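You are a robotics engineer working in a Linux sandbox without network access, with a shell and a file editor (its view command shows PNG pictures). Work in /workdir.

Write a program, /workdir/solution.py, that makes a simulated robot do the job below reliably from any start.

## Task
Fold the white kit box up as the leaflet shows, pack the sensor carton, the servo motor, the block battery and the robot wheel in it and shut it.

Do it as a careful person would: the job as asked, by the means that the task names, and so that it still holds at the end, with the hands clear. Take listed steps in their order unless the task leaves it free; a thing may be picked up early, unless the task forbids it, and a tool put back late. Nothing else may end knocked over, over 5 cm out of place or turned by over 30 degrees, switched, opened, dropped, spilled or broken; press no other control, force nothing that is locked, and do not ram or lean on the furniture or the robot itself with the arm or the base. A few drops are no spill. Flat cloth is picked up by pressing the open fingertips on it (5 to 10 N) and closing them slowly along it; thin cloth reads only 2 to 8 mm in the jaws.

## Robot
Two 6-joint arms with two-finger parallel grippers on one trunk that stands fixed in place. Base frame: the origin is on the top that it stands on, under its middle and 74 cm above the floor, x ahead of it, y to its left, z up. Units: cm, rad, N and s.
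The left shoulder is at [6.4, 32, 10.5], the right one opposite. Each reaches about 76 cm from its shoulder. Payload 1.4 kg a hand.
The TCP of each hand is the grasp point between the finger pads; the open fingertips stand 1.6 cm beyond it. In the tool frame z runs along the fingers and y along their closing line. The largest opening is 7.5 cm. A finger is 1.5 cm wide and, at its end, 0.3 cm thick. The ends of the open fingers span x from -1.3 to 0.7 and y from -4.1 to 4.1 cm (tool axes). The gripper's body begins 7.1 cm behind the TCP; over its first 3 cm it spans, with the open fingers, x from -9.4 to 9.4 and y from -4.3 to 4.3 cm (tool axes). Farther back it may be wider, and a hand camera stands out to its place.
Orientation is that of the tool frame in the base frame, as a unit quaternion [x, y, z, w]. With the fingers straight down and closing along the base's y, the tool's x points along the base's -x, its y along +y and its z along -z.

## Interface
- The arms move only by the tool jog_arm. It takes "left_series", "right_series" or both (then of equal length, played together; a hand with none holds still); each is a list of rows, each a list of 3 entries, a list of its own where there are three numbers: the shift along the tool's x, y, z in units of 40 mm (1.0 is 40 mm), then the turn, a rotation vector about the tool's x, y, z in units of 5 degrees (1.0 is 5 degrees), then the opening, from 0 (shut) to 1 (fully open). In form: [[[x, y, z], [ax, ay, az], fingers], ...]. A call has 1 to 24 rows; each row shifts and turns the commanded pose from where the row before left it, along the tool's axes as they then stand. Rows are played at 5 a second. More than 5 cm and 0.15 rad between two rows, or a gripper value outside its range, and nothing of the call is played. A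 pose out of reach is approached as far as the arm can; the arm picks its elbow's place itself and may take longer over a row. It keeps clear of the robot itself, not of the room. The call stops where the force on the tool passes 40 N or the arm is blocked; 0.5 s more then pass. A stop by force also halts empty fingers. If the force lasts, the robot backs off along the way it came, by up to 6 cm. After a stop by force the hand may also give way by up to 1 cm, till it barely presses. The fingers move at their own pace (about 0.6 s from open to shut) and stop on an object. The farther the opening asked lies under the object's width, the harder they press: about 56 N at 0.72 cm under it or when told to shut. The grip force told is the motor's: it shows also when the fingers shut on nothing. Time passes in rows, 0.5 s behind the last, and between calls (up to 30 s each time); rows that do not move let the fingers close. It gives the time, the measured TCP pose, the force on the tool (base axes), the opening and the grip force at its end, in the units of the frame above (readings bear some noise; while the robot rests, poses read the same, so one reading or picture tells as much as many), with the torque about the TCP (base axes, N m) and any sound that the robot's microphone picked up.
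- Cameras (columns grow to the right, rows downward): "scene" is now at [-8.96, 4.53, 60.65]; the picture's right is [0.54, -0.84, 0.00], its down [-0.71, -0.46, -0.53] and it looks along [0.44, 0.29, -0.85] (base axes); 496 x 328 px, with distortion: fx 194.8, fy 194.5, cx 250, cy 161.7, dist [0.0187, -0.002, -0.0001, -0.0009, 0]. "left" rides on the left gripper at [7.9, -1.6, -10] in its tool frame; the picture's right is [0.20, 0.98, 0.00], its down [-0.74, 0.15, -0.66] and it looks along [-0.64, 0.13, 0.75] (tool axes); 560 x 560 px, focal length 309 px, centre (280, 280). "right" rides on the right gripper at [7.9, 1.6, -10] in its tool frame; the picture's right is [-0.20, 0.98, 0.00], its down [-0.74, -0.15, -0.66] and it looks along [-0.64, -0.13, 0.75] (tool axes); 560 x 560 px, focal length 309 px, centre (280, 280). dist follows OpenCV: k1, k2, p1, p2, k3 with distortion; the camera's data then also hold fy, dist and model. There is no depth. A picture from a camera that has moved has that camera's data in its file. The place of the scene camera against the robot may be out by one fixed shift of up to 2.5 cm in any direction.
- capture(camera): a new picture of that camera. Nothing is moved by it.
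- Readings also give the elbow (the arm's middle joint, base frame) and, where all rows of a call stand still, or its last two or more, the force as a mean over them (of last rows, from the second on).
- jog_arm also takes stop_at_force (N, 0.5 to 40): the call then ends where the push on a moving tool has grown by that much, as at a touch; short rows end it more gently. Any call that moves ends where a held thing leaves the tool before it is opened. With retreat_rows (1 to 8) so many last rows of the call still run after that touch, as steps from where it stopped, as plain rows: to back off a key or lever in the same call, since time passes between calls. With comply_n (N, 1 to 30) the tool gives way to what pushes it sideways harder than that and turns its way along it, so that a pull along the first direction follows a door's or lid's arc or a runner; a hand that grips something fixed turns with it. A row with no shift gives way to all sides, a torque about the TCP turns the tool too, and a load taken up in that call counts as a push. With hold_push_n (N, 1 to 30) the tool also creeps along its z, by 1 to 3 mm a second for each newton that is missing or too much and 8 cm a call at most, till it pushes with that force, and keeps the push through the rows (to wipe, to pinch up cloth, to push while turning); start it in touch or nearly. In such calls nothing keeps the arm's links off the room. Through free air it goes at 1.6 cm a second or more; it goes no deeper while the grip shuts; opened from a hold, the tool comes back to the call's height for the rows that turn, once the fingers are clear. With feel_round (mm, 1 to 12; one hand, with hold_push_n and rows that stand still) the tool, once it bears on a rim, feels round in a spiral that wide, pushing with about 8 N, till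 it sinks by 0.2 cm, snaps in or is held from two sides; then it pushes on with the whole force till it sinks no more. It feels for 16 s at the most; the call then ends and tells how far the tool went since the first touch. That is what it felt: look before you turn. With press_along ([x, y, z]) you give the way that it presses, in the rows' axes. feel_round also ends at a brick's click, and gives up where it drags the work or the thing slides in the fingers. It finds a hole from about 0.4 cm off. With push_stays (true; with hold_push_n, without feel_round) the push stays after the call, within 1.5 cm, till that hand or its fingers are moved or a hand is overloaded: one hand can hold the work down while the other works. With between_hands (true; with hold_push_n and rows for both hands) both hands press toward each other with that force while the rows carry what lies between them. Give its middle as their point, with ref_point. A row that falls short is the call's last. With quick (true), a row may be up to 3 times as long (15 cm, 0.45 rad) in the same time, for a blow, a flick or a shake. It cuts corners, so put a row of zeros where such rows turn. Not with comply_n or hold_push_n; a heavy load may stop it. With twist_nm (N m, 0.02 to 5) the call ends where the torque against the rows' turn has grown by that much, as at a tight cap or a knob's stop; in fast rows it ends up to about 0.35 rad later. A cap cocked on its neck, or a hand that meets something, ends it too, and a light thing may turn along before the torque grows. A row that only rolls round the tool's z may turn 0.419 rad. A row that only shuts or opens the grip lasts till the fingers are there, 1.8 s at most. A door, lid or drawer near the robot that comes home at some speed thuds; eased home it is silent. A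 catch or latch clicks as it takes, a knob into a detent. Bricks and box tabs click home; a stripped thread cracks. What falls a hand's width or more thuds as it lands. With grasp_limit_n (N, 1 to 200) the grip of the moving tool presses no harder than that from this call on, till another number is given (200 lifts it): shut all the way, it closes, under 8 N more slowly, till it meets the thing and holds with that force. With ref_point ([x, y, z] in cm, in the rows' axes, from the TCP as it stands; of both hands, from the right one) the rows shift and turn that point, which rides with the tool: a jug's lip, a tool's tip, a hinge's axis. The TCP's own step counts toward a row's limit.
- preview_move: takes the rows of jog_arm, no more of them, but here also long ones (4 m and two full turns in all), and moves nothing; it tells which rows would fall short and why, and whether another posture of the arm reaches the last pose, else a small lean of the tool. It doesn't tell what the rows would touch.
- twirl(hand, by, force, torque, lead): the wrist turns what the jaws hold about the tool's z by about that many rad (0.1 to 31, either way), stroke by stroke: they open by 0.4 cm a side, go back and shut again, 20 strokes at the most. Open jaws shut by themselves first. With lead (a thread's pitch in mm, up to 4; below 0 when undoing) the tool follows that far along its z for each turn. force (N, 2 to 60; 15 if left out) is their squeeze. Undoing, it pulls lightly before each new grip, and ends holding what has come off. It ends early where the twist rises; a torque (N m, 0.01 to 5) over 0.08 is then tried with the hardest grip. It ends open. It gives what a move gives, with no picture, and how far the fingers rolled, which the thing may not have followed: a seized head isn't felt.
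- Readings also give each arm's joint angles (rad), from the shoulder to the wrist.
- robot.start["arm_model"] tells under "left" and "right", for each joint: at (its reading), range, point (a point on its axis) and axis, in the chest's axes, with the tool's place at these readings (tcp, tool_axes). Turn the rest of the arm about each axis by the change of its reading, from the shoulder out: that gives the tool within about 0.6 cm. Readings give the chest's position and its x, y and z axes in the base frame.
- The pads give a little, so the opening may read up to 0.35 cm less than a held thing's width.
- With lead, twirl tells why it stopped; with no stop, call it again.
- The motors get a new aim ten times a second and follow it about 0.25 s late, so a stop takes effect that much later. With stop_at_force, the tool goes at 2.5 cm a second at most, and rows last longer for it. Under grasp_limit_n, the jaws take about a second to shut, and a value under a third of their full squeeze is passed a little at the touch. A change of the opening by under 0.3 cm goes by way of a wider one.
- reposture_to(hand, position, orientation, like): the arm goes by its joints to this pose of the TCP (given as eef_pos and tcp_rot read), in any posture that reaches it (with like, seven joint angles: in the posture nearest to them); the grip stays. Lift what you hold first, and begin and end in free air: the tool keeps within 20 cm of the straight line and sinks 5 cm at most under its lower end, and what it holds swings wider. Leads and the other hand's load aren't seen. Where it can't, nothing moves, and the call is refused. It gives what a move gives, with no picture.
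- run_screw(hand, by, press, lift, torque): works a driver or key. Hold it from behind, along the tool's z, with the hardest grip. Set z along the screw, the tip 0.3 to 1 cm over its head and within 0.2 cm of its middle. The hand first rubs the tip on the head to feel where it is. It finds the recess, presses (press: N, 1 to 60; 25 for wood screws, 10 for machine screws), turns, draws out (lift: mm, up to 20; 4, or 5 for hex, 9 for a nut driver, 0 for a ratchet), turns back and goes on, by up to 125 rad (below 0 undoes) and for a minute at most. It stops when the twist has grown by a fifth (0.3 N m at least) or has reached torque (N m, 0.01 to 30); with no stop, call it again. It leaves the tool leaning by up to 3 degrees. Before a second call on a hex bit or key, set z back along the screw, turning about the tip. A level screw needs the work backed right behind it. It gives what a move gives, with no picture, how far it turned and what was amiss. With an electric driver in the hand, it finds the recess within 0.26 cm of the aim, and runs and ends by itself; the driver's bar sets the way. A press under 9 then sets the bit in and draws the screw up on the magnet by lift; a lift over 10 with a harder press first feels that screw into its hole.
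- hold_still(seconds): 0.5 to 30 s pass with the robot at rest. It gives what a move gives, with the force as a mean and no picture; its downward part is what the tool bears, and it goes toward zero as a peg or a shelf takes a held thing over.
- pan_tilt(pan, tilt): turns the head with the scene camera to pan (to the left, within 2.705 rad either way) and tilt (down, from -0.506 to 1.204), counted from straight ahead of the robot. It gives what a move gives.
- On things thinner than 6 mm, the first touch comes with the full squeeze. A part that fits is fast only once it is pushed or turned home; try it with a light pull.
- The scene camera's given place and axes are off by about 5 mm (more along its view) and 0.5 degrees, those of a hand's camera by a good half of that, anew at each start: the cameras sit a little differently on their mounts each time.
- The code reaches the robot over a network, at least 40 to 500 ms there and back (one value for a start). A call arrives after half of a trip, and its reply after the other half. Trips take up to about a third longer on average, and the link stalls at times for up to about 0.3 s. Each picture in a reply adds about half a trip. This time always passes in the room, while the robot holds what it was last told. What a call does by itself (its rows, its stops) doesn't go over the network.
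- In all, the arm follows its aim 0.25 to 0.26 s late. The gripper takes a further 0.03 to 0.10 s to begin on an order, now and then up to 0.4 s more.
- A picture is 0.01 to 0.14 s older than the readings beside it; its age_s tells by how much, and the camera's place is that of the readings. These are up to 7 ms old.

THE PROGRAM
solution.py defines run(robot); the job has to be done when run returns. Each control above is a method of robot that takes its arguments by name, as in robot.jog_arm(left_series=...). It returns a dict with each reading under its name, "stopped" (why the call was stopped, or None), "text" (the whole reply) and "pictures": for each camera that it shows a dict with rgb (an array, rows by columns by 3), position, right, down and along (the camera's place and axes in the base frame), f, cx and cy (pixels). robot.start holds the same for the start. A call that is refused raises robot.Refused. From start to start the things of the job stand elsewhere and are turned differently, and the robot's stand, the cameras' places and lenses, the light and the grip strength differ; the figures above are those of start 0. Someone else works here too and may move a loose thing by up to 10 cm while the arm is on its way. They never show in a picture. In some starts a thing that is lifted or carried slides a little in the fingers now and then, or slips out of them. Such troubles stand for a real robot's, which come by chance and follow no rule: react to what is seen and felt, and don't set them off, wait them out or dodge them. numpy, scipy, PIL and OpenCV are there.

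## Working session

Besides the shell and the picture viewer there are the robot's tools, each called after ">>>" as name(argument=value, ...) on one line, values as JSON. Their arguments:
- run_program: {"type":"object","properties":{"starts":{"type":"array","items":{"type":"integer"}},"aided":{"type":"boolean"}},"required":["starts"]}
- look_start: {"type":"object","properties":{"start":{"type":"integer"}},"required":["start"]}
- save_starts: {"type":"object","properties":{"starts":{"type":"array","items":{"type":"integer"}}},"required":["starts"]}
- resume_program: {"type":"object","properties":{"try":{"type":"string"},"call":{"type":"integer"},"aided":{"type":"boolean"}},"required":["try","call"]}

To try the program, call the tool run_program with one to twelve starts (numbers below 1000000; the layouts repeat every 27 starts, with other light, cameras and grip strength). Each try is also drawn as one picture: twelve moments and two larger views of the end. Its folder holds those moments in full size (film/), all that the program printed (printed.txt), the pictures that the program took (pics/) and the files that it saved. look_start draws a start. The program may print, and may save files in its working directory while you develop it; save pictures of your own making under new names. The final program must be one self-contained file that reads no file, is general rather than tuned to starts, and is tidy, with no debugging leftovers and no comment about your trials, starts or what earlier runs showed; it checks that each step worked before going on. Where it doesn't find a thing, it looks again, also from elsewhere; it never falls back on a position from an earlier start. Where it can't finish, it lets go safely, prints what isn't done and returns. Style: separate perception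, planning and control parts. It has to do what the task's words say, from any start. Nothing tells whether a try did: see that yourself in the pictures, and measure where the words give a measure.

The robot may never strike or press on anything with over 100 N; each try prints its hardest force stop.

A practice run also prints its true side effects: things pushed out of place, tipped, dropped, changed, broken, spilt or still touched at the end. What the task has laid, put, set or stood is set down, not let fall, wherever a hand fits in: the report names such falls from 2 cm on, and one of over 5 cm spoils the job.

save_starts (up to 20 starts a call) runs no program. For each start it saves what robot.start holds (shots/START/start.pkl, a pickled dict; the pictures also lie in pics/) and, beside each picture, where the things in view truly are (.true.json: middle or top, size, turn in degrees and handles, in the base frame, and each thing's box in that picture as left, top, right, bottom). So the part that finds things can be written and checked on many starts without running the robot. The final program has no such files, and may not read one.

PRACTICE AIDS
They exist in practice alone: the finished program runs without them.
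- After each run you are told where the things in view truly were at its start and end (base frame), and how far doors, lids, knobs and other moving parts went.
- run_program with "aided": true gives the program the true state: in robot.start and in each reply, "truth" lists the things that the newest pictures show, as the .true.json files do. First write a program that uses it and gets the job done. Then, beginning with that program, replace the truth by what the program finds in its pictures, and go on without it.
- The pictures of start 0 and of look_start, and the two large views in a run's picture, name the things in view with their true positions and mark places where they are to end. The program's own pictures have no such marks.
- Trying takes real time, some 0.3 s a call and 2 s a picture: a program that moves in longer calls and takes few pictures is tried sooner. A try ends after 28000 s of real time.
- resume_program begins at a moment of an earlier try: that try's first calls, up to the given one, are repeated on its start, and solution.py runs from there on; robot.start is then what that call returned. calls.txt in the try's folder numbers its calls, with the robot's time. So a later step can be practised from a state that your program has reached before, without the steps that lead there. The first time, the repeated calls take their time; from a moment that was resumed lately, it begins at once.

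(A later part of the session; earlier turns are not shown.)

```bash
cd /workdir && sed -n 1,330p src/c_shapes.py
```

```text
# ------------------------------------------------------------------------------------------------------
# The hands' paths for each fold, in the box frame. A path is a list of legs, each a list of stops: the
# first leg leads from a hover to just short of the card, the last one away from it.
# ------------------------------------------------------------------------------------------------------

CREASE = 1.7  # N cm that each cm of a crease resists with, once it is bent by ELASTIC degrees
ELASTIC = 14


def hanging(blades, lean=(0, 0, 0)):
    """Tool axes with the fingers down and their blades toward `blades`; the wrist then leans by `lean` degrees."""
    return from_rotvec(np.radians(skew(Z) @ lean)) @ frame(-Z, skew(Z) @ blades)


def leans(along, across, out):
    """Leans of the wrist along the direction `out` and across it."""
    return [a * out + b * np.cross(Z, out) for a in along for b in across]


def flank(axes, direction, opening, finger):
    """The line along a finger, or along both shut fingers, that leads in this direction.

    Gives its end at the tip, in the tool frame, and its slope toward the tip, in the box frame.
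    """
    points = []
    for z, back, thick in FINGER_SECTIONS[:2]:
        half = np.array([(FINGER_FRONT - back) / 2, thick / (1 + abs(finger)), 0])
        rim = half * (direction @ axes)
        middle = np.array([FINGER_FRONT - half[0], finger * (opening + thick) / 2, z])
        points.append(middle + half * rim / np.hypot(np.linalg.norm(rim), 0.1 * half[0]))
    slope = points[0] - points[1]
    return points[0], axes @ slope / slope[2]


def push_on(name, angles, rim, inward, bite, axes, force=0.0, gap=0.0, opening=0.0, finger=0):
    """A finger on the outside of a panel, `bite` past the place `rim` on its edge (as the blank lies flat)."""
    R, t = placement(name, angles)
    outside = -R[:, 2]
    point, slope = flank(axes, -outside, opening, finger)
    off_face = max(slope @ outside, 0)
    away = unit(outside - slope * off_face / (slope @ slope))
    depth = slope if off_face > 0 else R @ inward + R @ np.cross(inward, Z) * (slope @ R @ np.cross(inward, Z))
    place = R @ [*rim, 0] + t + bite * depth + gap * away
    place[2] = max(place[2], np.clip(0.36 * (R @ [*rim, 0] + t)[2], 0.25, 0.6))
    return Stop(place, axes, opening, point, -force * away)


def tip_on(name, angles, spot, axes, force=0.0, gap=0.0, opening=0.0, finger=0):
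    """A fingertip on the outside of a panel, at this spot (as the blank lies flat)."""
    R, t = placement(name, angles)
    return Stop(R @ [*spot, -gap] + t, axes, opening, flank(axes, R[:, 2], opening, finger)[0], force * R[:, 2])


def pinch_on(name, angles, spot, axes, opening=0.0):
    """The fingertips on both faces of a panel, at this spot (as the blank lies flat)."""
    R, t = placement(name, angles)
    return Stop(R @ [*spot, CARD / 2] + t, axes, opening)


def from_above(stop, height):
    return stop.but(place=stop.place * [1, 1, 0] + max(height, stop.place[2] + 1.5) * Z, force=np.zeros(3))


CORNERS = ('corner', 1), ('corner', -1)
HOLD_SPOTS = {'bottom': ((-4, 0, 2, 4), (-5, 0, 5)), 'front wall': ((9,), (-4, 0, 4)), 'back wall': ((-9,), (-4, 0, 4)),
              'lid': ((-13.5, -17.5, -21), (-4.5, 0, 4.5))}


@functools.cache
def hold_options(name):
    """Where a hand can press the box down by this panel: places, tool axes, points of the tool, and costs.

    The fingertips press on a flat panel or on a corner of the latched front, the sloping backs of the fingers on the loose wall top.
    """
    if name in CORNERS:
        spots, point = [(HALF_LENGTH - 0.3, name[1] * v, WALL + CARD) for v in (5.8, 6.8)], fingertip(0, 0)
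        axes = [hanging(level(yaw), lean) for lean in [a * X + b * name[1] * Y for a in (0, 12, 24) for b in (8, 16, 25, 35, 43)] for yaw in range(0, 360, 30)]
        costs = [0.4 * abs(a[0, 1]) + abs(a[0, 2]) for a in axes]
    elif name == 'wall top':
        spots, point = [(HALF_LENGTH - 0.55, v, WALL + 0.5) for v in (-6.2, -5, -3.5, 3.5, 5, 6.2)], np.array([-1.2, 0, 0.95])
        ways = [(level(yaw + half), sway) for half in (0, 180) for yaw in (-60, -45, -25, 0, 25, 45, 60) for sway in (-25, 0, 25)]
        axes = [turn(way, np.radians(sway)) @ hanging(way, (45 if way[0] < 0 else 39) * way) for way, sway in ways]
        costs = [abs(sway) / 60 + 1 - abs(way[0]) for way, sway in ways]
    else:
        spots, point = list(itertools.product(*HOLD_SPOTS[name], [CARD])), fingertip(0, 0)
        tilts = [0 * X] + [size * level(way) for size in (15, 30, 42) for way in range(0, 360, 30)]
        axes = [hanging(level(yaw), lean) for lean in tilts for yaw in range(0, 360, 45)]
        costs = [0.8 * (1 + a[2, 2]) for a in axes]
    return np.repeat(spots, len(axes), 0), np.tile(axes, (len(spots), 1, 1)), np.tile(point, (len(spots) * len(axes), 1)), np.tile(costs, len(spots))


def hovers(places):
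    """The shifts from places where the box is held down to the stops before them, the farthest first."""
    outward = np.sign(places[..., 1:2]) * Y
    if places[..., 2].max() < 1:
        return [0 * outward + 5.7 * Z, 0 * outward + 0.7 * Z]
    return [4 * outward + 3.2 * Z, 0 * outward + 3.2 * Z, 0 * outward + Z]


def way_into(hold):
    """The stops from a hover to a hold."""
    light = hold.but(force=np.zeros(3))
    return [light.shifted(by) for by in hovers(hold.place)] + [light, hold]


class Task:
    """One piece of work on the box: the options for the working hand, each with a cost, and the path of each.

    `outcome` has the angles that hinges are expected to be left at, with their spreads, and `undone` those that
    they spring to if the work fails. With `holder_moves`, the other hand comes or goes while this one is at its last stop.
    """

    hold_on, hold_force, options, backed, least_worth, touching, hands = (), -20 * Z, (), (), -0.6, BLADE_BALLS, HANDS
    hold_clears, slack, dwell, sequel, partner, retry_cost, crosswise = tuple(PANELS), 0.0, 0, None, (), 0.1, False
    undone, holder_moves, fetching = {}, False, {}

    def __init__(self, angles, name):
        self.name, self.outcome, self.sequels = name, {}, {}
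        self.hinges = next((group for group in HINGE_GROUPS if name in group), ())
        self.angles = self.still = dict(angles)
        self.states, self.near, self.facing = [self.angles], np.zeros(3), np.zeros(3)

    def legs(self, *option):
        raise NotImplementedError

    def box_motion(self, path):
        """How the box is shifted and turned at the stops of a path."""
        return 0 * X, np.eye(3)

    def follow_up(self, kind, *arguments):
        """The task of this kind that goes on from here without a break."""
        if arguments not in self.sequels:
            self.sequels[arguments] = kind(self.angles, *arguments)
        return self.sequels[arguments]

    @property
    def after(self):
        return {**self.angles, **{name: angle for name, (angle, _) in self.outcome.items()}}

    def sweep(self):
        """The corners of the card that it raises."""
        moved = [list(PANELS)[i] for hinge in self.hinges for i in CARRIED[hinge]]
        corners = np.vstack([np.zeros(3)] + [panel.outline @ R[:, :2].T + t for panel, R, t, *_ in raised_panels(self.states + [self.after], moved)])
        return corners[corners[:, 2] > 2]

    def paths(self):
        return [(cost, option, [stop for leg in self.legs(*option) for stop in leg[:-1:3] + leg[-1:]]) for cost, option in self.options]


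# Panels with a free edge: a place on the crease, the way out from it, and how far the edge lies.
LEAVES = {'inner wall': ((11.7, 0), X, 4.7), 'flap': ((-23.63, 0), -X, 3.85)}
LEAVES.update({('side', s): ((0, 8.15 * s), s * Y, 4.69) for s in (1, -1)})
LEAVES.update({('wing', s): ((-18.9, 7.72 * s), s * Y, 3.82) for s in (1, -1)})


def free_to_bend(angles, name):
    """Whether no later fold stands in the way of bending a panel far over."""
    return all(angles[ear, name[1]] < 40 for ear in ('front ear', 'back ear')) if name in WALLS else angles['back wall'] + angles['lid'] < 9


class EdgeLift(Task):
    """One finger pins the card short of a crease while the other lifts the edge beyond it by friction.

    The squeeze that lifts is bounded by the friction of the pinning finger, which therefore presses hard.
    """

    FIRST_PRESS, PUSH, SPAN = 18, 5, 6.9
    EFFORTS = (25, 20, 0.012), (27, 22, 0.03), (26, 17, 0.012), (28, 25, 0.03)  # press, squeeze and dip of the outer finger, try after try
    press, squeeze, dip = EFFORTS[0]
    touching, least_worth, retry_cost = 0, 0, 0.3

    @staticmethod
    def due(angles, name, tries):
        if name == 'inner wall':
            return sum(angles[hinge] for hinge in FRONT_PARTS) < 11 and max(angles[ear] for ear in FRONT_EARS) < 40
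        return angles[name] < 11 and free_to_bend(angles, name)

    def __init__(self, angles, name):
        super().__init__(angles, name)
        crease, self.out, self.length = LEAVES[name]
        self.hinges = ('wall top', name) if name == 'inner wall' else (name,)
        self.start, self.end = max(sum(angles[hinge] for hinge in self.hinges), 0), 43 if name in WALLS else 53
        self.outcome = {hinge: (0.4 * self.end / len(self.hinges), 9) for hinge in self.hinges}
        self.inset = self.SPAN - self.length
        self.anchor = self.near = np.array([*crease, CARD]) - self.inset * self.out
        self.backed, self.still = [self.anchor + self.SPAN * self.out], {**angles, **{hinge: 0 for hinge in self.hinges}}
        free = 3.5 if name in WALLS or name == 'flap' else 1.6
        self.options = [(abs(sway) / 12 + abs(along) / 30, (finger, sway, along))
                        for finger in (1, -1) for sway in (0, -5, 5, -10, 10) for along in (0, -free, free)]

    def edge(self, angle):
        a = np.radians(angle)
        return np.array([self.inset + self.length * np.cos(a), self.length * np.sin(a)]) + CARD / 2 * np.array([np.sin(a), -1 - np.cos(a)])

    def legs(self, finger, sway, along):
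        def stop(tilt, opening, press=0.0, share=0.0, shut=False):
            axes = turn(self.out, np.radians(sway)) @ frame(self.out * np.sin(tilt) - Z * np.cos(tilt), self.out * finger)
            between_tips = finger * opening * share * Y
            return Stop(self.anchor + along * np.cross(Z, self.out) + axes @ between_tips, axes, spans[-1] - 1.2 if shut else min(opening, FULL_OPENING),
                        fingertip(-finger, opening) + between_tips, -press * Z - self.PUSH * shut * self.out)

        flat = np.arctan2(-CARD, self.edge(self.start)[0])
        bite = self.edge(self.start) @ [-np.sin(flat), np.cos(flat)]
        edges = [self.edge(angle) for angle in np.arange(self.start, self.end + 1, 3)]
        tilts = [np.arctan2(e[1], e[0]) - np.arcsin(bite / np.linalg.norm(e)) for e in edges]
        spans = [e @ [np.cos(tilt), np.sin(tilt)] for e, tilt in zip(edges, tilts)]
        ready, seated, free = stop(flat, FULL_OPENING), flat - self.dip, stop(tilts[-1], FULL_OPENING)
        pinned = stop(seated, FULL_OPENING, self.FIRST_PRESS, 0.15)
        gripping = [stop(seated, spans[0], press, 0.15, True) for press in np.linspace(self.FIRST_PRESS, self.press, 3)]
        braced = [pinned.but(force=pinned.force - push * self.out) for push in np.arange(1, self.PUSH + 0.1, 0.8)]
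        return [[ready.shifted(6 * Z), ready.shifted(0.6 * Z)], through([ready.shifted(0.6 * Z), ready, pinned]) + braced, gripping[:1], gripping[1:],
                [stop(tilt, span, self.press, 0, True) for tilt, span in zip(tilts[1:], spans[1:])],
                [stop(tilts[-1], spans[-1] + more, press) for more, press in ((0.3, 20), (0.7, 15), (1.1, 9), (1.1, 4))] +
                [free.shifted(0.3 * Z), free.shifted(4 * Z)]]


class Overbend(Task):
    """Takes a panel that is off the table far past upright, so that it springs back to about upright.

    The flap is only brought upright: it has to keep its spring.
    """

    @staticmethod
    def due(angles, name, tries):
        least = 70 if name in WALLS else (34 if name == 'flap' else 90) - 2 * max(tries - 2, 0)
        return angles[name] < least and free_to_bend(angles, name)

    def __init__(self, angles, name):
        super().__init__(angles, name)
        self.end, self.rest, self.dwell = (139, 83, 22) if name in WALLS else (86, 44, 0) if name == 'flap' else (172, 102, 12)
        self.hold_on = ('bottom' if name in WALLS else 'lid',)
        self.outcome = {name: (self.rest, 12), **{ear: (angles[ear], 5) for ear in FRONT_EARS + BACK_EARS if PANELS[ear].parent == name}}
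        crease, self.out, self.length = LEAVES[name]
        self.width = np.ptp(PANELS[name].outline @ np.cross(self.out, Z)[:2])
        self.near, self.rim = np.array([*crease, 0]), crease + self.length * self.out[:2]
        self.states = [{**angles, name: angle} for angle in np.linspace(angles[name], self.end, 5)]
        scoop = np.interp(angles[name], (12, 45), (28, 15))
        self.options = [(abs(out - scoop) / 40 + abs(across) / 80 + (blades % 180 > 0) / 10, (blades, out, across))
                        for blades in range(0, 181, 45) for out in (8, 18, 28) for across in (-30, -15, 0, 15, 30)]

    def legs(self, blades, out, across):
        def at(angle, **how):
            beside, lean = np.cross(self.out, Z), np.interp(angle, (50, 130), (out, min(out, 15)))
            axes = hanging(turn(Z, np.radians(blades)) @ beside, lean * self.out + across * beside)
            return push_on(self.name, {**self.angles, self.name: angle}, self.rim, -self.out, 1.25, axes, **how)

        start, torque = self.angles[self.name], CREASE * self.width
        levers = (15, 70, 100), (0.6 * self.length, self.length, self.length - 0.9)
        arc = [at(a, force=torque * min(1, 0.25 + (a - start) / max(start, ELASTIC + 0.6 * start)) / np.interp(a, *levers))
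               for a in np.linspace(start, self.end, int((self.end - start) / 8) + 2)]
        back = [at(a, force=torque * share / self.length) for a, share in np.linspace((self.end, 0.7), (min(self.rest + 2, 85), 0), 6)[1:]]
        touch, clear = at(start), at(min(self.rest - 3, 70), gap=0.8).shifted(2 * (self.rest < 60) * self.out)
        ready = touch.shifted(2.2 * self.out)
        return [[from_above(ready.shifted(self.out), 7), ready], between(ready, touch, 0.8), arc, back + [clear, from_above(clear, 7)]]


class EarFold(Task):
    """A fingertip sweeps an ear round. It pushes low and leans off the card, so that the side hardly tilts."""

    hold_force, end = -14 * Z, 162

    @staticmethod
    def due(angles, name, tries):
        return angles[name] < (60 if tries else 68) and angles['front wall' if name in FRONT_EARS else 'back wall'] < 25

    def __init__(self, angles, name):
        super().__init__(angles, name)
        self.mirror, side = np.array([1 if name in FRONT_EARS else -1, name[1], 0]), ('side', name[1])
        self.outcome = {name: (84, 12), side: (angles[side], 6)}
        self.states = [{**angles, name: angle} for angle in np.linspace(angles[name], self.end, 6)]
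        self.hold_on, self.near = ('bottom', 'back wall' if self.mirror[0] > 0 else 'front wall'), 3 * self.mirror
        self.facing = self.mirror * X
        self.options = [(np.linalg.norm(lean) / 50 + abs(blades) / 200, (blades, lean))
                        for blades in (0, 15, -15) for lean in leans((-10, 5, 20), (-15, 0, 15), X)]

    def legs(self, blades, lean):
        def at(angle, **how):
            angles, toward, leaning = {**self.angles, self.name: angle}, level(blades) * self.mirror, lean * self.mirror
            outside = -placement(self.name, angles)[0][:, 2]
            overhang = np.degrees(np.arctan(flank(hanging(toward, leaning), -outside, 0, 0)[1] @ outside))
            leaning = leaning + max(0, overhang + np.interp(angle, (50, 90, 140), (6, -6, 2))) * unit(outside * [1, 1, 0])
            return tip_on(self.name, angles, (10.8, 8.85) * self.mirror[:2], hanging(toward, leaning), **how)

        start, rest = self.angles[self.name], max(self.end / 2, self.angles[self.name])
        arc = [at(a, force=a / 60) for a in np.linspace(start, self.end, int((self.end - start) / 9) + 2)]
        ready, clear = at(start, gap=1.3), at(rest - 10, gap=0.6)
        return [[from_above(ready, 7), ready], arc, [at(a) for a in np.linspace(self.end - 10, rest, 7)] + [clear, from_above(clear, 7)]]


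class FrontRoll(Task):
    """Rolls front wall, wall top and inner wall up over the ears, and squeezes them into a double wall.

    Once the front wall stands, one finger pushes the inner wall over and down while the other comes to back the front wall.
    An inner wall that has been bent before is too limp to raise the front wall by; then the backing finger raises that.
    """

    hold_on, hold_force, least_worth, crosswise = ('bottom',), -22 * Z, -0.7, True
    undone, holder_moves = {'front wall': (55, 15), 'wall top': (30, 15), 'inner wall': (65, 15)}, True
    # The leading fingertip's u and z, the share of the lean that is left, the opening, and the push along u and z.
    OVER_AND_DOWN = ((5.6, 7.5, 1, 4.4, -4, -1.5), (4.8, 7.0, 1, 4.2, -3.5, -4), (4.2, 6.3, 1, 3.7, -2.7, -5.5), (3.8, 5.3, 1, 3.5, -2, -7),
                     (3.7, 4.2, 0.9, 3.8, -1.5, -8), (4.0, 3.1, 0.5, 3.2, -0.5, -7), (4.7, 2.2, 0.1, 2.2, 0, -3))

    @staticmethod
    def due(angles, name, tries):
        return angles['front wall'] < 75 or angles['wall top'] + angles['inner wall'] < 150

    def __init__(self, angles, name):
        super().__init__(angles, name)
        self.outcome = {'front wall': (90, 2), 'wall top': (82, 3), 'inner wall': (97, 3), **dict.fromkeys(WALLS + FRONT_EARS, (89, 2))}
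        self.still, self.limp = {**angles, **dict.fromkeys(FRONT_PARTS, 0)}, angles['wall top'] + angles['inner wall'] > 50
        self.states, self.near = [self.raised(wall) for wall in np.linspace(angles['front wall'], 90, 5)], np.array([-4, 0, 0])
        self.options = [(abs(v) / 3 + (across / 35) ** 2 + cost, (blades, v, out, across)) for blades in (1, -1) for v in (-2, 0, 2)
                        for out, cost in (((40, 0), (33, 0.3)) if self.limp else ((28, 0), (20, 0.2))) for across in (-30, -15, 0, 15, 30)]

    def sequel(self, hand, option):
        return self.follow_up(FrontLatch, hand, *option[:2])

    def raised(self, wall):
        give = min((wall - self.angles['front wall']) / 2, 8 * (not self.limp))
        return {**self.angles, 'front wall': wall, **{name: self.angles[name] + give for name in FRONT_PARTS[1:]}}

    def legs(self, blades, v, out, across):
        def axes(share):
            return hanging(blades * Y, share * out * X + across * Y)

        def at(wall, **how):
```

```bash
cd /workdir && sed -n 330,663p src/c_shapes.py
```

```text
        def at(wall, **how):
            if self.limp:
                rim = np.interp(self.angles['wall top'] + self.angles['inner wall'], (65, 100), (11.9, 10.9))
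                return push_on('front wall', self.raised(wall), (rim, v), -X, 0.85, axes(1), opening=FULL_OPENING, finger=-finger, **how)
            return push_on('inner wall', self.raised(wall), (16.4, v), -X, np.interp(wall, (10, 50), (1.3, 2)), axes(1),
                           opening=np.interp(wall, (20, 60), (0, 4.4)), finger=finger, **how)

        finger, start, end = -int(np.sign(axes(1)[0, 1])), self.angles['front wall'], 90 if self.limp else 84
        up = [at(wall, force=np.interp(wall - start, (0, 8, 70), (1.5, 4, 3)) + self.limp * (wall - start) / 10)
              for wall in np.linspace(start, end, int(abs(end - start) / 5) + 2)]
        over = [Stop((u, v, z), axes(share), opening, fingertip(finger, opening), (along, 0, down))
                for u, z, share, opening, along, down in self.OVER_AND_DOWN if self.limp or u < max(up[-1].place[0], 4.75)]
        if self.limp:
            up += [up[-1].but(opening=opening, point=up[-1].point + finger * (FULL_OPENING - opening) / 2 * Y) for opening in np.linspace(7, 3.8, 9)]
            over = [stop.but(force=stop.force - 5 * X) for stop in over[3:]]
        ready = at(start, gap=2.2)
        return [[from_above(ready, 7 + 2 * self.limp), ready], [at(start, gap=1.1)] + up + through(up[-1:] + over, 0.6),
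                [FrontLatch.pinch(blades, v, across)] * 3]


class FrontLatch(Task):
    """One hand keeps the double wall together while the other presses its top down, till the tabs catch."""

    hold_on, hold_force, hold_clears, holder_moves = ('wall top',), -28 * (Z + 0.2 * X), WALLS + BACK_EARS, True

    def __init__(self, angles, hand, blades, v, across=0):
        super().__init__({**angles, **dict.fromkeys(FRONT_PARTS, 90)}, 'wall top')
        self.still, self.near, self.hands = {}, HALF_LENGTH * X, (hand,)
        self.options = [(abs(lean - across) / 80, (blades, v, lean)) for lean in (-40, -30, -15, 0, 15, 30, 40)]

    @staticmethod
    def pinch(blades, v, across):
        return Stop([HALF_LENGTH - 0.36, v, 2.2], hanging(blades * Y, across * Y), 0.0)

    def legs(self, *option):
        return [[self.pinch(*option)]]


class LidLift(Task):
    """Takes a standing wing between the fingers and lifts the lid by it, so far that it stays off the table.

    Where the hand turns less than the lid does, the wing pivots between the pads.
    """

    hold_on, hold_force = ('bottom',), -22 * Z
    options = [((first - last) / 70, (s, first, last)) for s in (1, -1) for first in (-40, -25, -10, 5) for last in {first, -40, -55} if last <= first]

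    @staticmethod
    def due(angles, name, tries):
        return angles['back wall'] < 11

    def __init__(self, angles, name):
        super().__init__(angles, name)
        self.near, self.outcome = np.array([-3, 0, 0]), {'back wall': (20, 8), 'lid': (1, 5)}
        self.states = [{**angles, 'back wall': wall, 'lid': lid} for wall, lid in np.linspace((angles['back wall'], angles['lid']), (48, 7), 11)]

    def legs(self, s, first, last):
        stops, bend = [], {('wing', s): np.clip(self.angles['wing', s], 90, 105)}
        for angles, lean in zip(self.states, np.radians(np.linspace(first, last, len(self.states)))):
            wing = placement(('wing', s), {**angles, **bend})[0]
            axes = frame(wing @ [-np.sin(lean), -s * np.cos(lean), 0], -s * wing[:, 2])
            lift = placement('lid', angles)[0][:, 2] * min(len(stops), 2.5)
            stops.append(pinch_on(('wing', s), {**angles, **bend}, (-18.5, 9.2 * s), axes).but(force=lift))
        ready, rest = stops[0].but(opening=3.0), stops[4].but(force=np.zeros(3))
        free = rest.but(opening=3.0)
        return [[from_above(ready, 7), ready], stops[:1] * 2, stops, stops[-2:4:-1] + [rest, free, free, free.backed(5)]]


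class LidSwing(Task):
    """A finger behind the lid brings the back wall upright and swings the lid on, till both have turned by `end`.

    It pushes upward as much as it can: a level push would bend the lid's crease before that of the back wall.
    """

    HELD_TILL, BITES = 154, ((20, 85, 105, 154), (2.2, 5, 5, 6.3))
    hold_on, dwell, crosswise = ('bottom',), 6, True
    options = [(abs(v) / 10 + abs(across) / 60 + abs(out - 42) / 50 + (blades % 180 > 0) / 5, (blades, v, out, across))
               for blades in range(0, 181, 45) for v in (-4, 0, 4) for out in (30, 42) for across in (-35, -18, 0, 18, 35)]

    @staticmethod
    def due(angles, name, tries):
        return angles['back wall'] < 33

    def __init__(self, angles, name, end=106):
        super().__init__(angles, name)
        self.outcome = {'back wall': (45, 10), 'lid': (3, 8)}
        self.start, self.end, self.near = angles['back wall'] + angles['lid'], end, np.array([-2, 0, 0])
        self.states = [self.swung(total) for total in np.linspace(self.start, end, 16)]
        self.still = {**angles, 'flap': 100} if self.start < 60 else {**angles, 'back wall': 0, 'lid': 0}

    def swung(self, total):
        wall = min(total - self.angles['lid'] - min((total - self.start) / 2, 8), 90)
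        return {**self.angles, 'back wall': wall, 'lid': total - wall}

    def at(self, total, option, **how):
        blades, v, out, across = option
        axes = hanging(turn(Z, np.radians(blades)) @ Y, -np.interp(total, (70, 110), (out, 30)) * X + across * Y)
        stop = push_on('lid', self.swung(total), (-23.63, v), X, np.interp(total, *self.BITES), axes, **how)
        return stop.shifted((v - stop.place[1]) * Y)

    def arc(self, start, end, option, **how):
        return [self.at(total, option, **how) for total in np.linspace(start, end, int(abs(end - start) / 4) + 2)]

    def approach(self, option):
        ready = self.at(self.start, option, gap=1.3)
        clear = ready.backed(np.interp(self.start, (50, 90), (4, 1)))
        return [from_above(clear, 7), clear, ready]

    def legs(self, *option):
        clear = self.at(45, option, gap=1.5)
        return [self.approach(option), self.arc(self.start, self.end, option, force=2),
                self.arc(self.end, 45, option)[1::2] + [clear, clear.backed(5)]]


class LidShut(LidSwing):
    """Swings the lid on till the hand that holds a corner down has to make way; the push ends plumb, so that the box does not skid then."""

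    hold_force, hold_clears, least_worth = -22 * Z - 4 * X, LID_PARTS, -0.6
    undone, holder_moves = {name: (angle, 12) for name, angle in SPRUNG_LID.items()}, True
    options = [(cost, (blades, 0.75 * v, *leans)) for cost, (blades, v, *leans) in LidSwing.options if blades % 180 == 0]

    @staticmethod
    def due(angles, name, tries):
        return angles['back wall'] + angles['lid'] < 171

    def __init__(self, angles, name):
        super().__init__(angles, name, max(angles['back wall'] + angles['lid'], self.HELD_TILL))
        self.outcome = {'back wall': (87, 3), 'lid': (92, 6), 'flap': (88, 4)}
        self.hold_on = CORNERS if self.start < self.HELD_TILL else ()
        self.states += [{**state, 'flap': 0} for state in self.states[8:]]

    def sequel(self, hand, option):
        return self.follow_up(LidPress, hand, *option[:2])

    def at(self, total, option, **how):
        stop = super().at(total, option, **how)
        return stop.but(force=stop.force * np.interp(total, (90, 120, 154), (1, 1.5, 1)) - np.linalg.norm(stop.force) * np.interp(total, (120, 154), (0, 1)) * Z)

    def legs(self, *option):
        return [self.approach(option), self.arc(self.start, self.end, option, force=2.2)]


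class Tucking(Task):
    """What both hands go by while the flap is tucked in. The flap holds the lid shut by its spring, so it is bent no farther than it has to be."""

    EDGE_HEIGHT, TUCKED, ENTERED = 7.0, 105, 9

    def __init__(self, angles, hand, v):
        super().__init__(angles, 'lid')
        self.hands, self.v, self.flap = (hand,), v, min(angles['flap'], 85)
        self.still = self.lifted(self.flap)

    def ajar(self, tilt, flap):
        return {**self.angles, 'back wall': 88, 'lid': 92 - tilt, 'flap': flap}

    @staticmethod
    def flap_edge(angles):
        R, t = placement('flap', angles)
        return R @ [-27.48, 0, 0] + t

    def lifted(self, flap):
        """The state in which the flap, bent so far, has its edge well above the front wall."""
        tilts = np.arange(0, 41, 5)
        return self.ajar(np.interp(self.EDGE_HEIGHT, [self.flap_edge(self.ajar(tilt, flap))[2] for tilt in tilts], tilts), flap)

    def course(self):
        """The states of the box, each with the push on the flap and that on the lid: as the flap is folded in, and as it goes down."""
        folding = [(self.lifted(flap), np.interp(flap, (self.flap, 88), (0.5, 7))) for flap in np.linspace(self.flap, self.TUCKED, 14)]
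        folding = [(angles, push, 4.5 + 0.3 * push) for angles, push in folding + [(folding[-1][0], push) for push in (8, 9)]]
        top = 92 - folding[-1][0]['lid']
        return folding, [(self.ajar(tilt, self.TUCKED), 8.5, min(8 + 1.5 * (top - tilt), 14)) for tilt in np.linspace(top, self.ENTERED, 12)]


class LidPress(Tucking):
    """The hand straddles the lid's hinge: one finger keeps the lid down, the other keeps the back wall from springing back."""

    SPAN = 6.3

    def __init__(self, angles, hand, blades, v):
        super().__init__(angles, hand, v)
        self.blades, self.options = turn(Z, np.radians(blades)) @ Y, [(abs(across) / 80, (across,)) for across in (-18, 0, 18, 33)]

    def sequel(self, hand, option):
        tuck = self.follow_up(FlapTuck, OTHER[hand], self.v, option)
        _, _, folding, entering, *_ = self.legs(*option)
        tuck.partner = folding[::5] + entering[3::4]
        return tuck

    def legs(self, across):
        def at(angles, push=-1.0, down=0.0, opening=self.SPAN, most_lean=38):
            lean = np.radians(np.interp(92 - angles['lid'], (0, 29), (20, most_lean)))
            axes = turn(Y, -lean) @ hanging(self.blades, -across * self.blades)
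            stop = tip_on('lid', angles, (-17.03, self.v), axes, opening=opening, finger=int(np.sign(axes[0, 1])))
            drop = self.SPAN * np.sin(lean) * Z
            return stop.but(place=stop.place - drop, point=stop.point - drop @ axes, force=(1.1 + 1.1 * push) * X - down * Z)

        entered, shut = self.ajar(self.ENTERED, 90), self.ajar(-0.5, 90)
        free = at(self.ajar(8, 90), opening=FULL_OPENING).shifted(-0.4 * X)
        spread = [at(self.still, -1, 4, opening, lean) for opening, lean in ((0, 18), (FULL_OPENING, 18), (FULL_OPENING, 38))]
        return [spread, [at(self.still, down=4)] * 2 + [at(self.still, 0, 4.5)],
                *([at(*step) for step in leg] for leg in self.course), [at(entered, 6, 11), at(entered, 3, 8), at(entered, 2, 7)],
                through([at(entered, 2, 7), at(shut, 2, 7)], 0.2),
                through([at(shut, 2, 5), at(shut)], 0.2) + [free, free, free.shifted(3 * Z - 9 * X)]]


class FlapTuck(Tucking):
    """The flat of the shut fingers folds the flap in till they meet the lid's edge, and guides it down behind the front wall."""

    HEIGHT = 5.9
    options = [(abs(across - 15) / 80, (blades, across)) for blades in (1, -1) for across in (-5, 5, 15, 30)]

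    def __init__(self, angles, hand, v, _):
        super().__init__(angles, hand, v)

    def legs(self, blades, across):
        def at(angles, push, lift=0.0):
            return Stop((self.flap_edge(angles)[0] + 0.4, self.v, self.HEIGHT), axes, 0.0, force=(-push, 0, lift))

        axes, (folding, entering) = turn(Y, np.radians(3)) @ hanging(blades * Y, -across * blades * Y), self.course
        ready, tucked = at(self.still, 0).shifted(1.4 * X), folding[-1][0]
        off = at(tucked, 0).shifted(0.6 * X)
        return [[from_above(ready.shifted(X), 9.5), ready], [at(angles, push) for angles, push, _ in folding],
                [at(tucked, push, min(down - 8, 2.5)) for _, push, down in entering],
                [at(tucked, 6), at(tucked, 3), off, off.shifted(2.5 * X + Z), from_above(ready.shifted(X), 9.5)]]


class Slide(Task):
    """Takes a wall between the fingers and slides the box through these poses, given in its own present frame."""

    def __init__(self, angles, poses, walls=(*WALLS, 'front wall')):
        super().__init__(angles, 'box')
        self.poses, self.still = poses, {name: angles[name] for name in LID_PARTS if angles['back wall'] > 9}
        walls = [name for name in walls if angles[name] > 60]
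        self.options = [(abs(lean) / 40 + 1.2 * (name == 'front wall'), (name, blades, lean))
                        for name in walls for blades in (1, -1) for lean in (-30, -15, 0, 15, 30)]

    def box_motion(self, path):
        spins = np.array([stop.axes @ path[0].axes.T for stop in path])
        return ([stop.place for stop in path] - spins @ path[0].place)[:, None] * [1, 1, 0], spins

    def legs(self, name, blades, lean):
        along, middle = (Y, (HALF_LENGTH - 0.35) * X) if name == 'front wall' else (X, name[1] * (HALF_WIDTH + 0.1) * Y)
        grip = Stop(middle + 2.4 * Z - blades * along, hanging(blades * along, lean * along), 0.0)
        lift = -0.1 if name == 'front wall' else 0.2  # a pull on the front wall would draw its tabs
        way = [grip.seen_from(np.array([u, v, lift]), turn(Z, yaw)) for u, v, yaw in self.poses]
        ready, down = grip.but(opening=4.0), way[-1].shifted(-max(lift, 0) * Z)
        free = down.but(opening=3.5)
        return [[from_above(ready, 7), ready], [grip, grip], through([grip] + way, 1.5, 0.08) + [down], [free, free, from_above(free, 7)]]


class Square(Slide):
    """Sets a side upright by shutting the fingers on it."""

    @staticmethod
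    def due(angles, name, tries):
        return abs(angles[name] - 90) > (13 + 2 * tries if tries else 5) and angles['front wall'] < 65

    def __init__(self, angles, name):
        super().__init__({**angles, name: 90}, np.zeros((1, 3)), [name])
        self.name, self.outcome = name, {name: (87, 4)}


class Part:
    """A part to pack, as last seen: the middle of its underside and its axes, length first, in the base frame."""

    def __init__(self, name, place, yaw):
        self.name, self.place, self.axes = name, np.array(place, float), turn(Z, yaw)
        self.size, self.slot = (np.array(values) for values in PARTS[name])
        self.round = self.size[0] == self.size[1]

    def seen_at(self, place, yaw):
        """The same part at a new place, and by how much it has turned; a half turn makes no difference."""
        before = np.arctan2(self.axes[1, 0], self.axes[0, 0])
        turned = 0 if self.round else (yaw - before + np.pi / 2) % np.pi - np.pi / 2
        return Part(self.name, place, before + turned), abs(turned)

    def packed(self, origin, heading):
        """Whether it lies in the box, clear of where the wings and the flap go."""
        rim = self.place + 2.4 * np.array([level(a) for a in range(0, 360, 30)]) if self.round else self.corners()
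        u, v, _ = ((rim - origin) @ heading).T
        return -6.6 < u.min() and u.max() < 5.2 and abs(v).max() < 7.3

    def across(self, yaw):
        return self.size[0] if yaw % 180 else self.size[1]

    def narrowest(self, yaw):
        """The least that the fingers may span on it: they can miss the servo's thin flange."""
        return self.across(yaw) - 1.45 * (self.name == 'servo motor' and yaw % 180 > 0)

    def grip(self, yaw, lean):
        """The stop that takes it, in its own frame, with the fingers still open."""
        return Stop(0.45 * Z, hanging(level(yaw), lean * level(yaw)), min(self.across(yaw) + 2.4, FULL_OPENING))

    def corners(self):
        return self.place + block(self.size) @ self.axes.T


class Pack(Task):
    """Sets a part down at its place in the box, with its length across the box."""

    HEIGHT, touching, least_worth, slack = 7.6, 0, -0.6, 0.6

    def __init__(self, angles, part, hand, grips):
        super().__init__(angles, part.name)
        self.part, self.hands = part, (hand,)
        turns = range(0, 360, 30) if part.round else (90, 270)
        self.options = [(cost + 0.3 * abs(level(yaw + by)[1]), (yaw, lean, by)) for cost, (yaw, lean), _ in grips for by in turns]
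        self.fetching = {option: balls for _, option, balls in grips}

    def legs(self, yaw, lean, by):
        grip = self.part.grip(yaw, lean)
        free = grip.seen_from(np.array([*self.part.slot, CARD]), turn(Z, np.radians(by))).but(opening=self.part.across(yaw) + 0.7)
        down = free.but(opening=self.part.narrowest(yaw) - 1.4)
        return [[from_above(down, self.HEIGHT), down.shifted(1.2 * Z)], through([down.shifted(1.2 * Z), down, down.but(force=-3 * Z)], 0.4),
                [down, free, free, free, from_above(free, self.HEIGHT)]]


# The folds before packing, stage by stage. The panels of one stage may be taken in any order.
STAGES = ((WALLS, (EdgeLift, Overbend)), (('inner wall',), (EdgeLift,)), (FRONT_EARS + BACK_EARS, (EarFold,)), (WALLS, (Square,)),
          (('front wall',), (FrontRoll,)), (LID_EDGES, (EdgeLift, Overbend)), (('back wall',), (LidLift, LidSwing)))


LAST_STAGE = ('lid',), (LidShut,)


def agenda(angles, stages, first, tries):
    """The tasks that are left of these stages, beginning with the panel `first`."""
    for names, kinds in stages:
        for name, kind in itertools.product(sorted(names, key=lambda name: name != first), kinds):
            if kind.due(angles, name, tries[kinds, name]):
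                task = kind(angles, name)
                angles = task.after
                yield task
```

```bash
cd /workdir && for s in 115 108 124; do echo "=== $s"; tools/o.sh 050 $s | awk '/== LidShut/{f=1} f' | head -48; done
```

```text
=== 115
== LidShut lid t1463 
CALL 755
holds t1478 [6.6 -7.5 4.2] F[-4 1 -23.] box [27.6, -2.8] -2.0
ready t1485 [1.1 l 0 0.0 30 0] hold [6.36 -6.8 ] lean 29 
bent t1499 [-1.2 -0 7.1] F[1 -0 -4.] BW=90 LID=65 be-=90 box [27.7, -2.8] -3.0
backing t1512 [-4 0.1 6.6] F[4 0 -11.] w6.29 LID=85 FL=39 box [28.0, -0.3] -1.0
 look r None 20 0.24 LID72~5(85) FL55~1(39)
at flap t1520 [8.2 0.1 5.9] F[-0 0 0.] 
tuck t1524 [-2.5 0.4 7.3] F[4 1 -6.] w6.29 box [28.2, -2.0] -2.0
tuck 0.0 t1524 [0.6 1.1 7.6] F[-1 -0 -1.] 
tuck t1528 [-2 0.4 6.3] F[8 1 -18.] w6.28 FL=35 be+=94 be-=94 box [28.2, -2.1] -2.0
tuck 0.0 t1528 [0.6 1.3 7.7] F[-1 -0 1.] 
tuck t1529 [-2.1 0.4 6.4] F[2 1 -13.] w6.28 
tuck 0.0 t1529 [10.8 -0 9.4] F[0 -1 4.] 
pressed t1549 [-1.9 0.4 6.1] F[4 1 -18.] w6.28 FL=32 box [28.2, -2.2] -2.0
left t1558 [-4.8 -1.4 19.2] F[0 0 1.] BW=52 LID=51 FL=44 be+=88 be-=89 box [28.4, 5.2] -5.0
== LidShut lid t1558 
CALL 795
holds t1571 [6.4 7.1 4.7] F[-4 -1 -23.] 
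ready t1577 [1.1 l 0 0.0 42 0] hold [6.36 6.8 ] lean 29 
bent t1588 [-1.4 -0.2 6.8] F[0 -0 -2.] S+=92 BW=85 LID=75 box [28.2, 5.1] -4.0
backing t1598 [-5 -0.1 4.5] F[-0 0 1.] w6.29 S-=91 box [28.1, 4.6] -4.0
 look r None 15 0.08 LID66~5(75) FL80~1(44)
at flap t1607 [8.1 -0.1 5.5] F[-2 -0 1.] FL=61
tuck t1611 [-3.7 0.2 5.6] F[6 -0 -3.] w6.27 BW=83 LID=66 FL=108 box [28.3, 4.2] -6.0
tuck 0.0 t1611 [5 0 6.5] F[-8 0 -3.] 
tuck t1614 [-3.4 0.2 4.8] F[8 -1 -17.] w6.24 BW=86 LID=75 FL=101 box [28.3, 4.2] -6.0
tuck 0.0 t1614 [5.7 -0.1 6.3] F[-9 0 0.] 
tuck t1616 [-3.6 0.2 4.5] F[1 -0 -6.] w6.27 LID=81 FL=92 box [28.3, 4.5] -6.0
tuck 0.0 t1616 [9.5 -0.1 9.3] F[1 -0 4.] 
pressed t1636 [-3.9 0 3.5] F[-2 0 2.] w6.29 BW=88 LID=96 FL=84
left t1645 [-8.8 -3.3 16.5] F[-1 -1 3.] 
end t1673 est [26.7 6 625.3]
=== 108
== LidShut lid t1162 
CALL 650
holds t1175 [6.4 6.9 4.6] F[-4 -0 -22.] 
ready t1181 [1.2 l 0 0.0 30 0] hold [6.36 6.8 ] lean 29 
bent t1195 [-1.5 -0 7.4] F[3 -0 -6.] BW=90 LID=62 box [26.9, -2.0] 0.0
backing t1204 [-5.1 -0.2 4.4] F[3 -0 -5.] w6.30 BW=89 LID=68 box [26.7, -3.5] 0.0
 look r None 14 0.49 LID72~5(67)
at flap t1211 [9.3 -0.1 5.3] F[-1 -1 3.] LID=66 FL=65
tuck t1215 [-5.3 -0 5 ] F[13 -0 -6.] w6.24 BW=81 LID=61 FL=110 box [26.8, -3.9] -1.0
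tuck 0.0 t1215 [5.4 -0 6.5] F[-9 1 -4.] 
tuck t1218 [-5.2 -0.1 5.3] F[16 -1 -25.] w6.24 BW=86 LID=57 FL=107
tuck 0.0 t1218 [6.2 -0.1 6.5] F[-10 0 -2.] 
tuck t1220 [-4.3 -0.1 4.5] F[4 0 -9.] w6.34 BW=90 LID=70 FL=62 box [26.7, -4.0] -2.0
tuck 0.0 t1220 [10.9 -0.1 9.5] F[0 -0 3.] 
pressed t1239 [-3.9 -0.1 4 ] F[2 0 -7.] w6.34 LID=83 FL=49 box [26.7, -4.4] -2.0
left t1251 [-4.2 -10.9 17.4] F[1 1 -1.] BW=51 LID=49 box [26.7, -4.7] -2.0
== LidShut lid t1251 
CALL 691
holds t1264 [6.4 6.9 4.6] F[-3 1 -21.] 
ready t1268 [1.4 l 0 0.0 42 0] hold [6.36 6.8 ] lean 29 box [26.7, -4.6] -2.0
bent t1279 [-1.3 -0.4 8.4] F[5 1 -9.] BW=76 LID=71 be+=115 be-=113 W-=143 box [26.3, -5.2] 2.0
backing t1288 [-4.6 -0.2 4.9] F[3 -0 -6.] w6.35 LID=75 S-=92 W-=148 box [26.2, -7.0] 2.0
 look r None 14 0.25 BW88~5(77) be-91~3(113) W-104~1(148)
at flap t1295 [9 -0.1 5.7] F[-1 -0 1.] BW=78 FL=69 be-=114
tuck t1299 [-4.9 0.1 5.3] F[12 -0 -7.] w6.24 BW=69 LID=69 FL=114 be-=102 W-=132 box [26.3, -7.6] 0.0
tuck 0.0 t1299 [5 -0.1 6.7] F[-9 1 -5.] 
tuck t1302 [-5.1 0 5.6] F[17 -1 -26.] w6.23 box [26.3, -7.7] 0.0
tuck 0.0 t1302 [5.1 -0.1 6.7] F[-9 1 -3.] 
tuck t1304 [-4.2 0.1 5.2] F[6 -0 -13.] w6.31 BW=76 LID=73 FL=67 be-=115 W-=144 box [26.3, -7.7] -1.0
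tuck 0.0 t1304 [10.9 0.1 9.4] F[0 -1 4.] 
pressed t1323 [-3.3 0.1 4.3] F[1 0 -8.] w6.31 BW=82 LID=85 FL=60 W-=166
left t1337 [-3.1 -3.9 18.2] F[0 0 1.] BW=51 LID=51 be+=89 be-=90 W-=104 box [26.2, -8.1] -1.0
== LidShut lid t1337 
CALL 729
Not done: shut the lid (enough).
end t1344 est [25.3 -8.2 270 ]
=== 124
== LidShut lid t1387 
CALL 687
holds t1404 [6.5 -7.8 4.3] F[-6 4 -26.] 
ready t1409 [1.2 l 0 0.0 30 0] hold [6.36 -6.8 ] lean 29 box [27.2, -1.7] -1.0
bent t1424 [-1.3 -0.1 7.3] F[1 -0 -5.] BW=90 LID=65 box [27.3, -1.7] -2.0
backing t1437 [-3.6 -0 6.6] F[3 0 -10.] w6.29 LID=86 be-=90 FL=31 box [27.4, 0.6] -2.0
 look r None 10 0.95 WT74~0(82) IW105~0(97) LID76~5(86) FL38~5(31)
at flap t1446 [8.8 0.1 5.9] F[-0 0 -0.] 
tuck t1450 [-2.6 0.2 7.3] F[4 1 -5.] w6.33 box [27.6, -0.6] -3.0
tuck 0.0 t1450 [0.3 1.2 7.5] F[-1 -0 -0.] 
tuck t1454 [-2.2 0.3 6.4] F[9 1 -19.] w6.28 FL=28 box [27.6, -0.7] -3.0
tuck 0.0 t1454 [0.8 1.2 7.6] F[-2 -0 1.] 
tuck t1456 [-2.2 0.3 6.5] F[2 1 -13.] w6.31 
tuck 0.0 t1456 [11.6 -0.2 9.3] F[0 -0 4.] 
pressed t1475 [-2 0.3 6.1] F[4 1 -18.] w6.31 FL=22
left t1486 [0.8 -2.4 18 ] F[0 0 -1.] BW=52 LID=52 FL=38 box [27.7, 3.3] -4.0
== LidShut lid t1486 
CALL 726
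holds t1502 [6.3 6.8 4.9] F[-4 0 -22.] 
ready t1507 [1.1 l 0 0.0 42 0] hold [6.36 6.8 ] lean 29 be-=88
bent t1517 [-1.3 0 7.6] F[2 -0 -6.] BW=76 LID=77 S+=92 be+=121 W+=149 W-=149
backing t1528 [-5.2 0 5.4] F[6 -0 -9.] w6.24 BW=34 LID=118 be+=117 W+=161 S-=92 be-=110 W-=165 box [27.7, 3.5] -3.0
at flap t1538 [8.8 0 5.9] F[-0 -0 0.] W+=158 be-=114 W-=162 box [27.7, 3.4] -3.0
tuck t1542 [-3.5 0.4 5.9] F[5 -0 -3.] w6.27 BW=24 LID=82 W+=104 be-=91 W-=104 FL=152 box [27.0, -0.6] -9.0
tuck 0.0 t1542 [1.7 0.3 7 ] F[-4 0 -1.] 
tuck t1545 [-3.8 -0.1 3 ] F[4 -0 -5.] w6.22 BW=15 LID=67 FL=135 box [26.9, -3.4] -6.0
tuck 0.0 t1545 [1.6 0.6 7.3] F[-3 0 1.] 
tuck t1547 [-4.3 -0.3 3.1] F[-1 0 2.] w6.29 BW=27 LID=69 FL=82
tuck 0.0 t1547 [11.4 0.1 9.5] F[0 -0 0.] 
pressed t1567 [-4.3 -0.1 3.4] F[-1 0 2.] w6.29 
 look l False 81 0.47 WT74~0(82) IW105~0(97) LID92~6(69) S+87~5(92) FL88~5(82)
 look l False 108 0.35 WT74~0(82) IW105~0(97) LID92~6(69) S+87~5(92) FL88~5(82)
refind [8.84 11.83 309.61] 0.27 t1578 
refind [38.2 0.8 282.69] 0.48 t1592 
 look l False 97 0.43 WT74~0(82) IW105~0(97) BW87~5(27) LID92~6(69) S+87~5(92) FL88~5(82)
 look r False 95 0.43 WT74~0(82) IW105~0(97) BW87~5(27) LID92~6(69) FL88~5(82)
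refind [18.03 19.71 286.58] 0.34 t1609 be+=90
refind [38.32 0.83 282.35] 0.47 t1619 
 look r False 94 0.41 WT74~0(82) IW105~0(97) BW87~5(27) LID92~6(69) S+87~5(92) FL88~5(82)
left t1632 [-36.8 4.4 18.5] F[0 -0 0.] LID=62
== LidShut lid t1632 
CALL 792
Not done: shut the lid (enough).
end t1638 est [26.3 -2.9 264.5]
```

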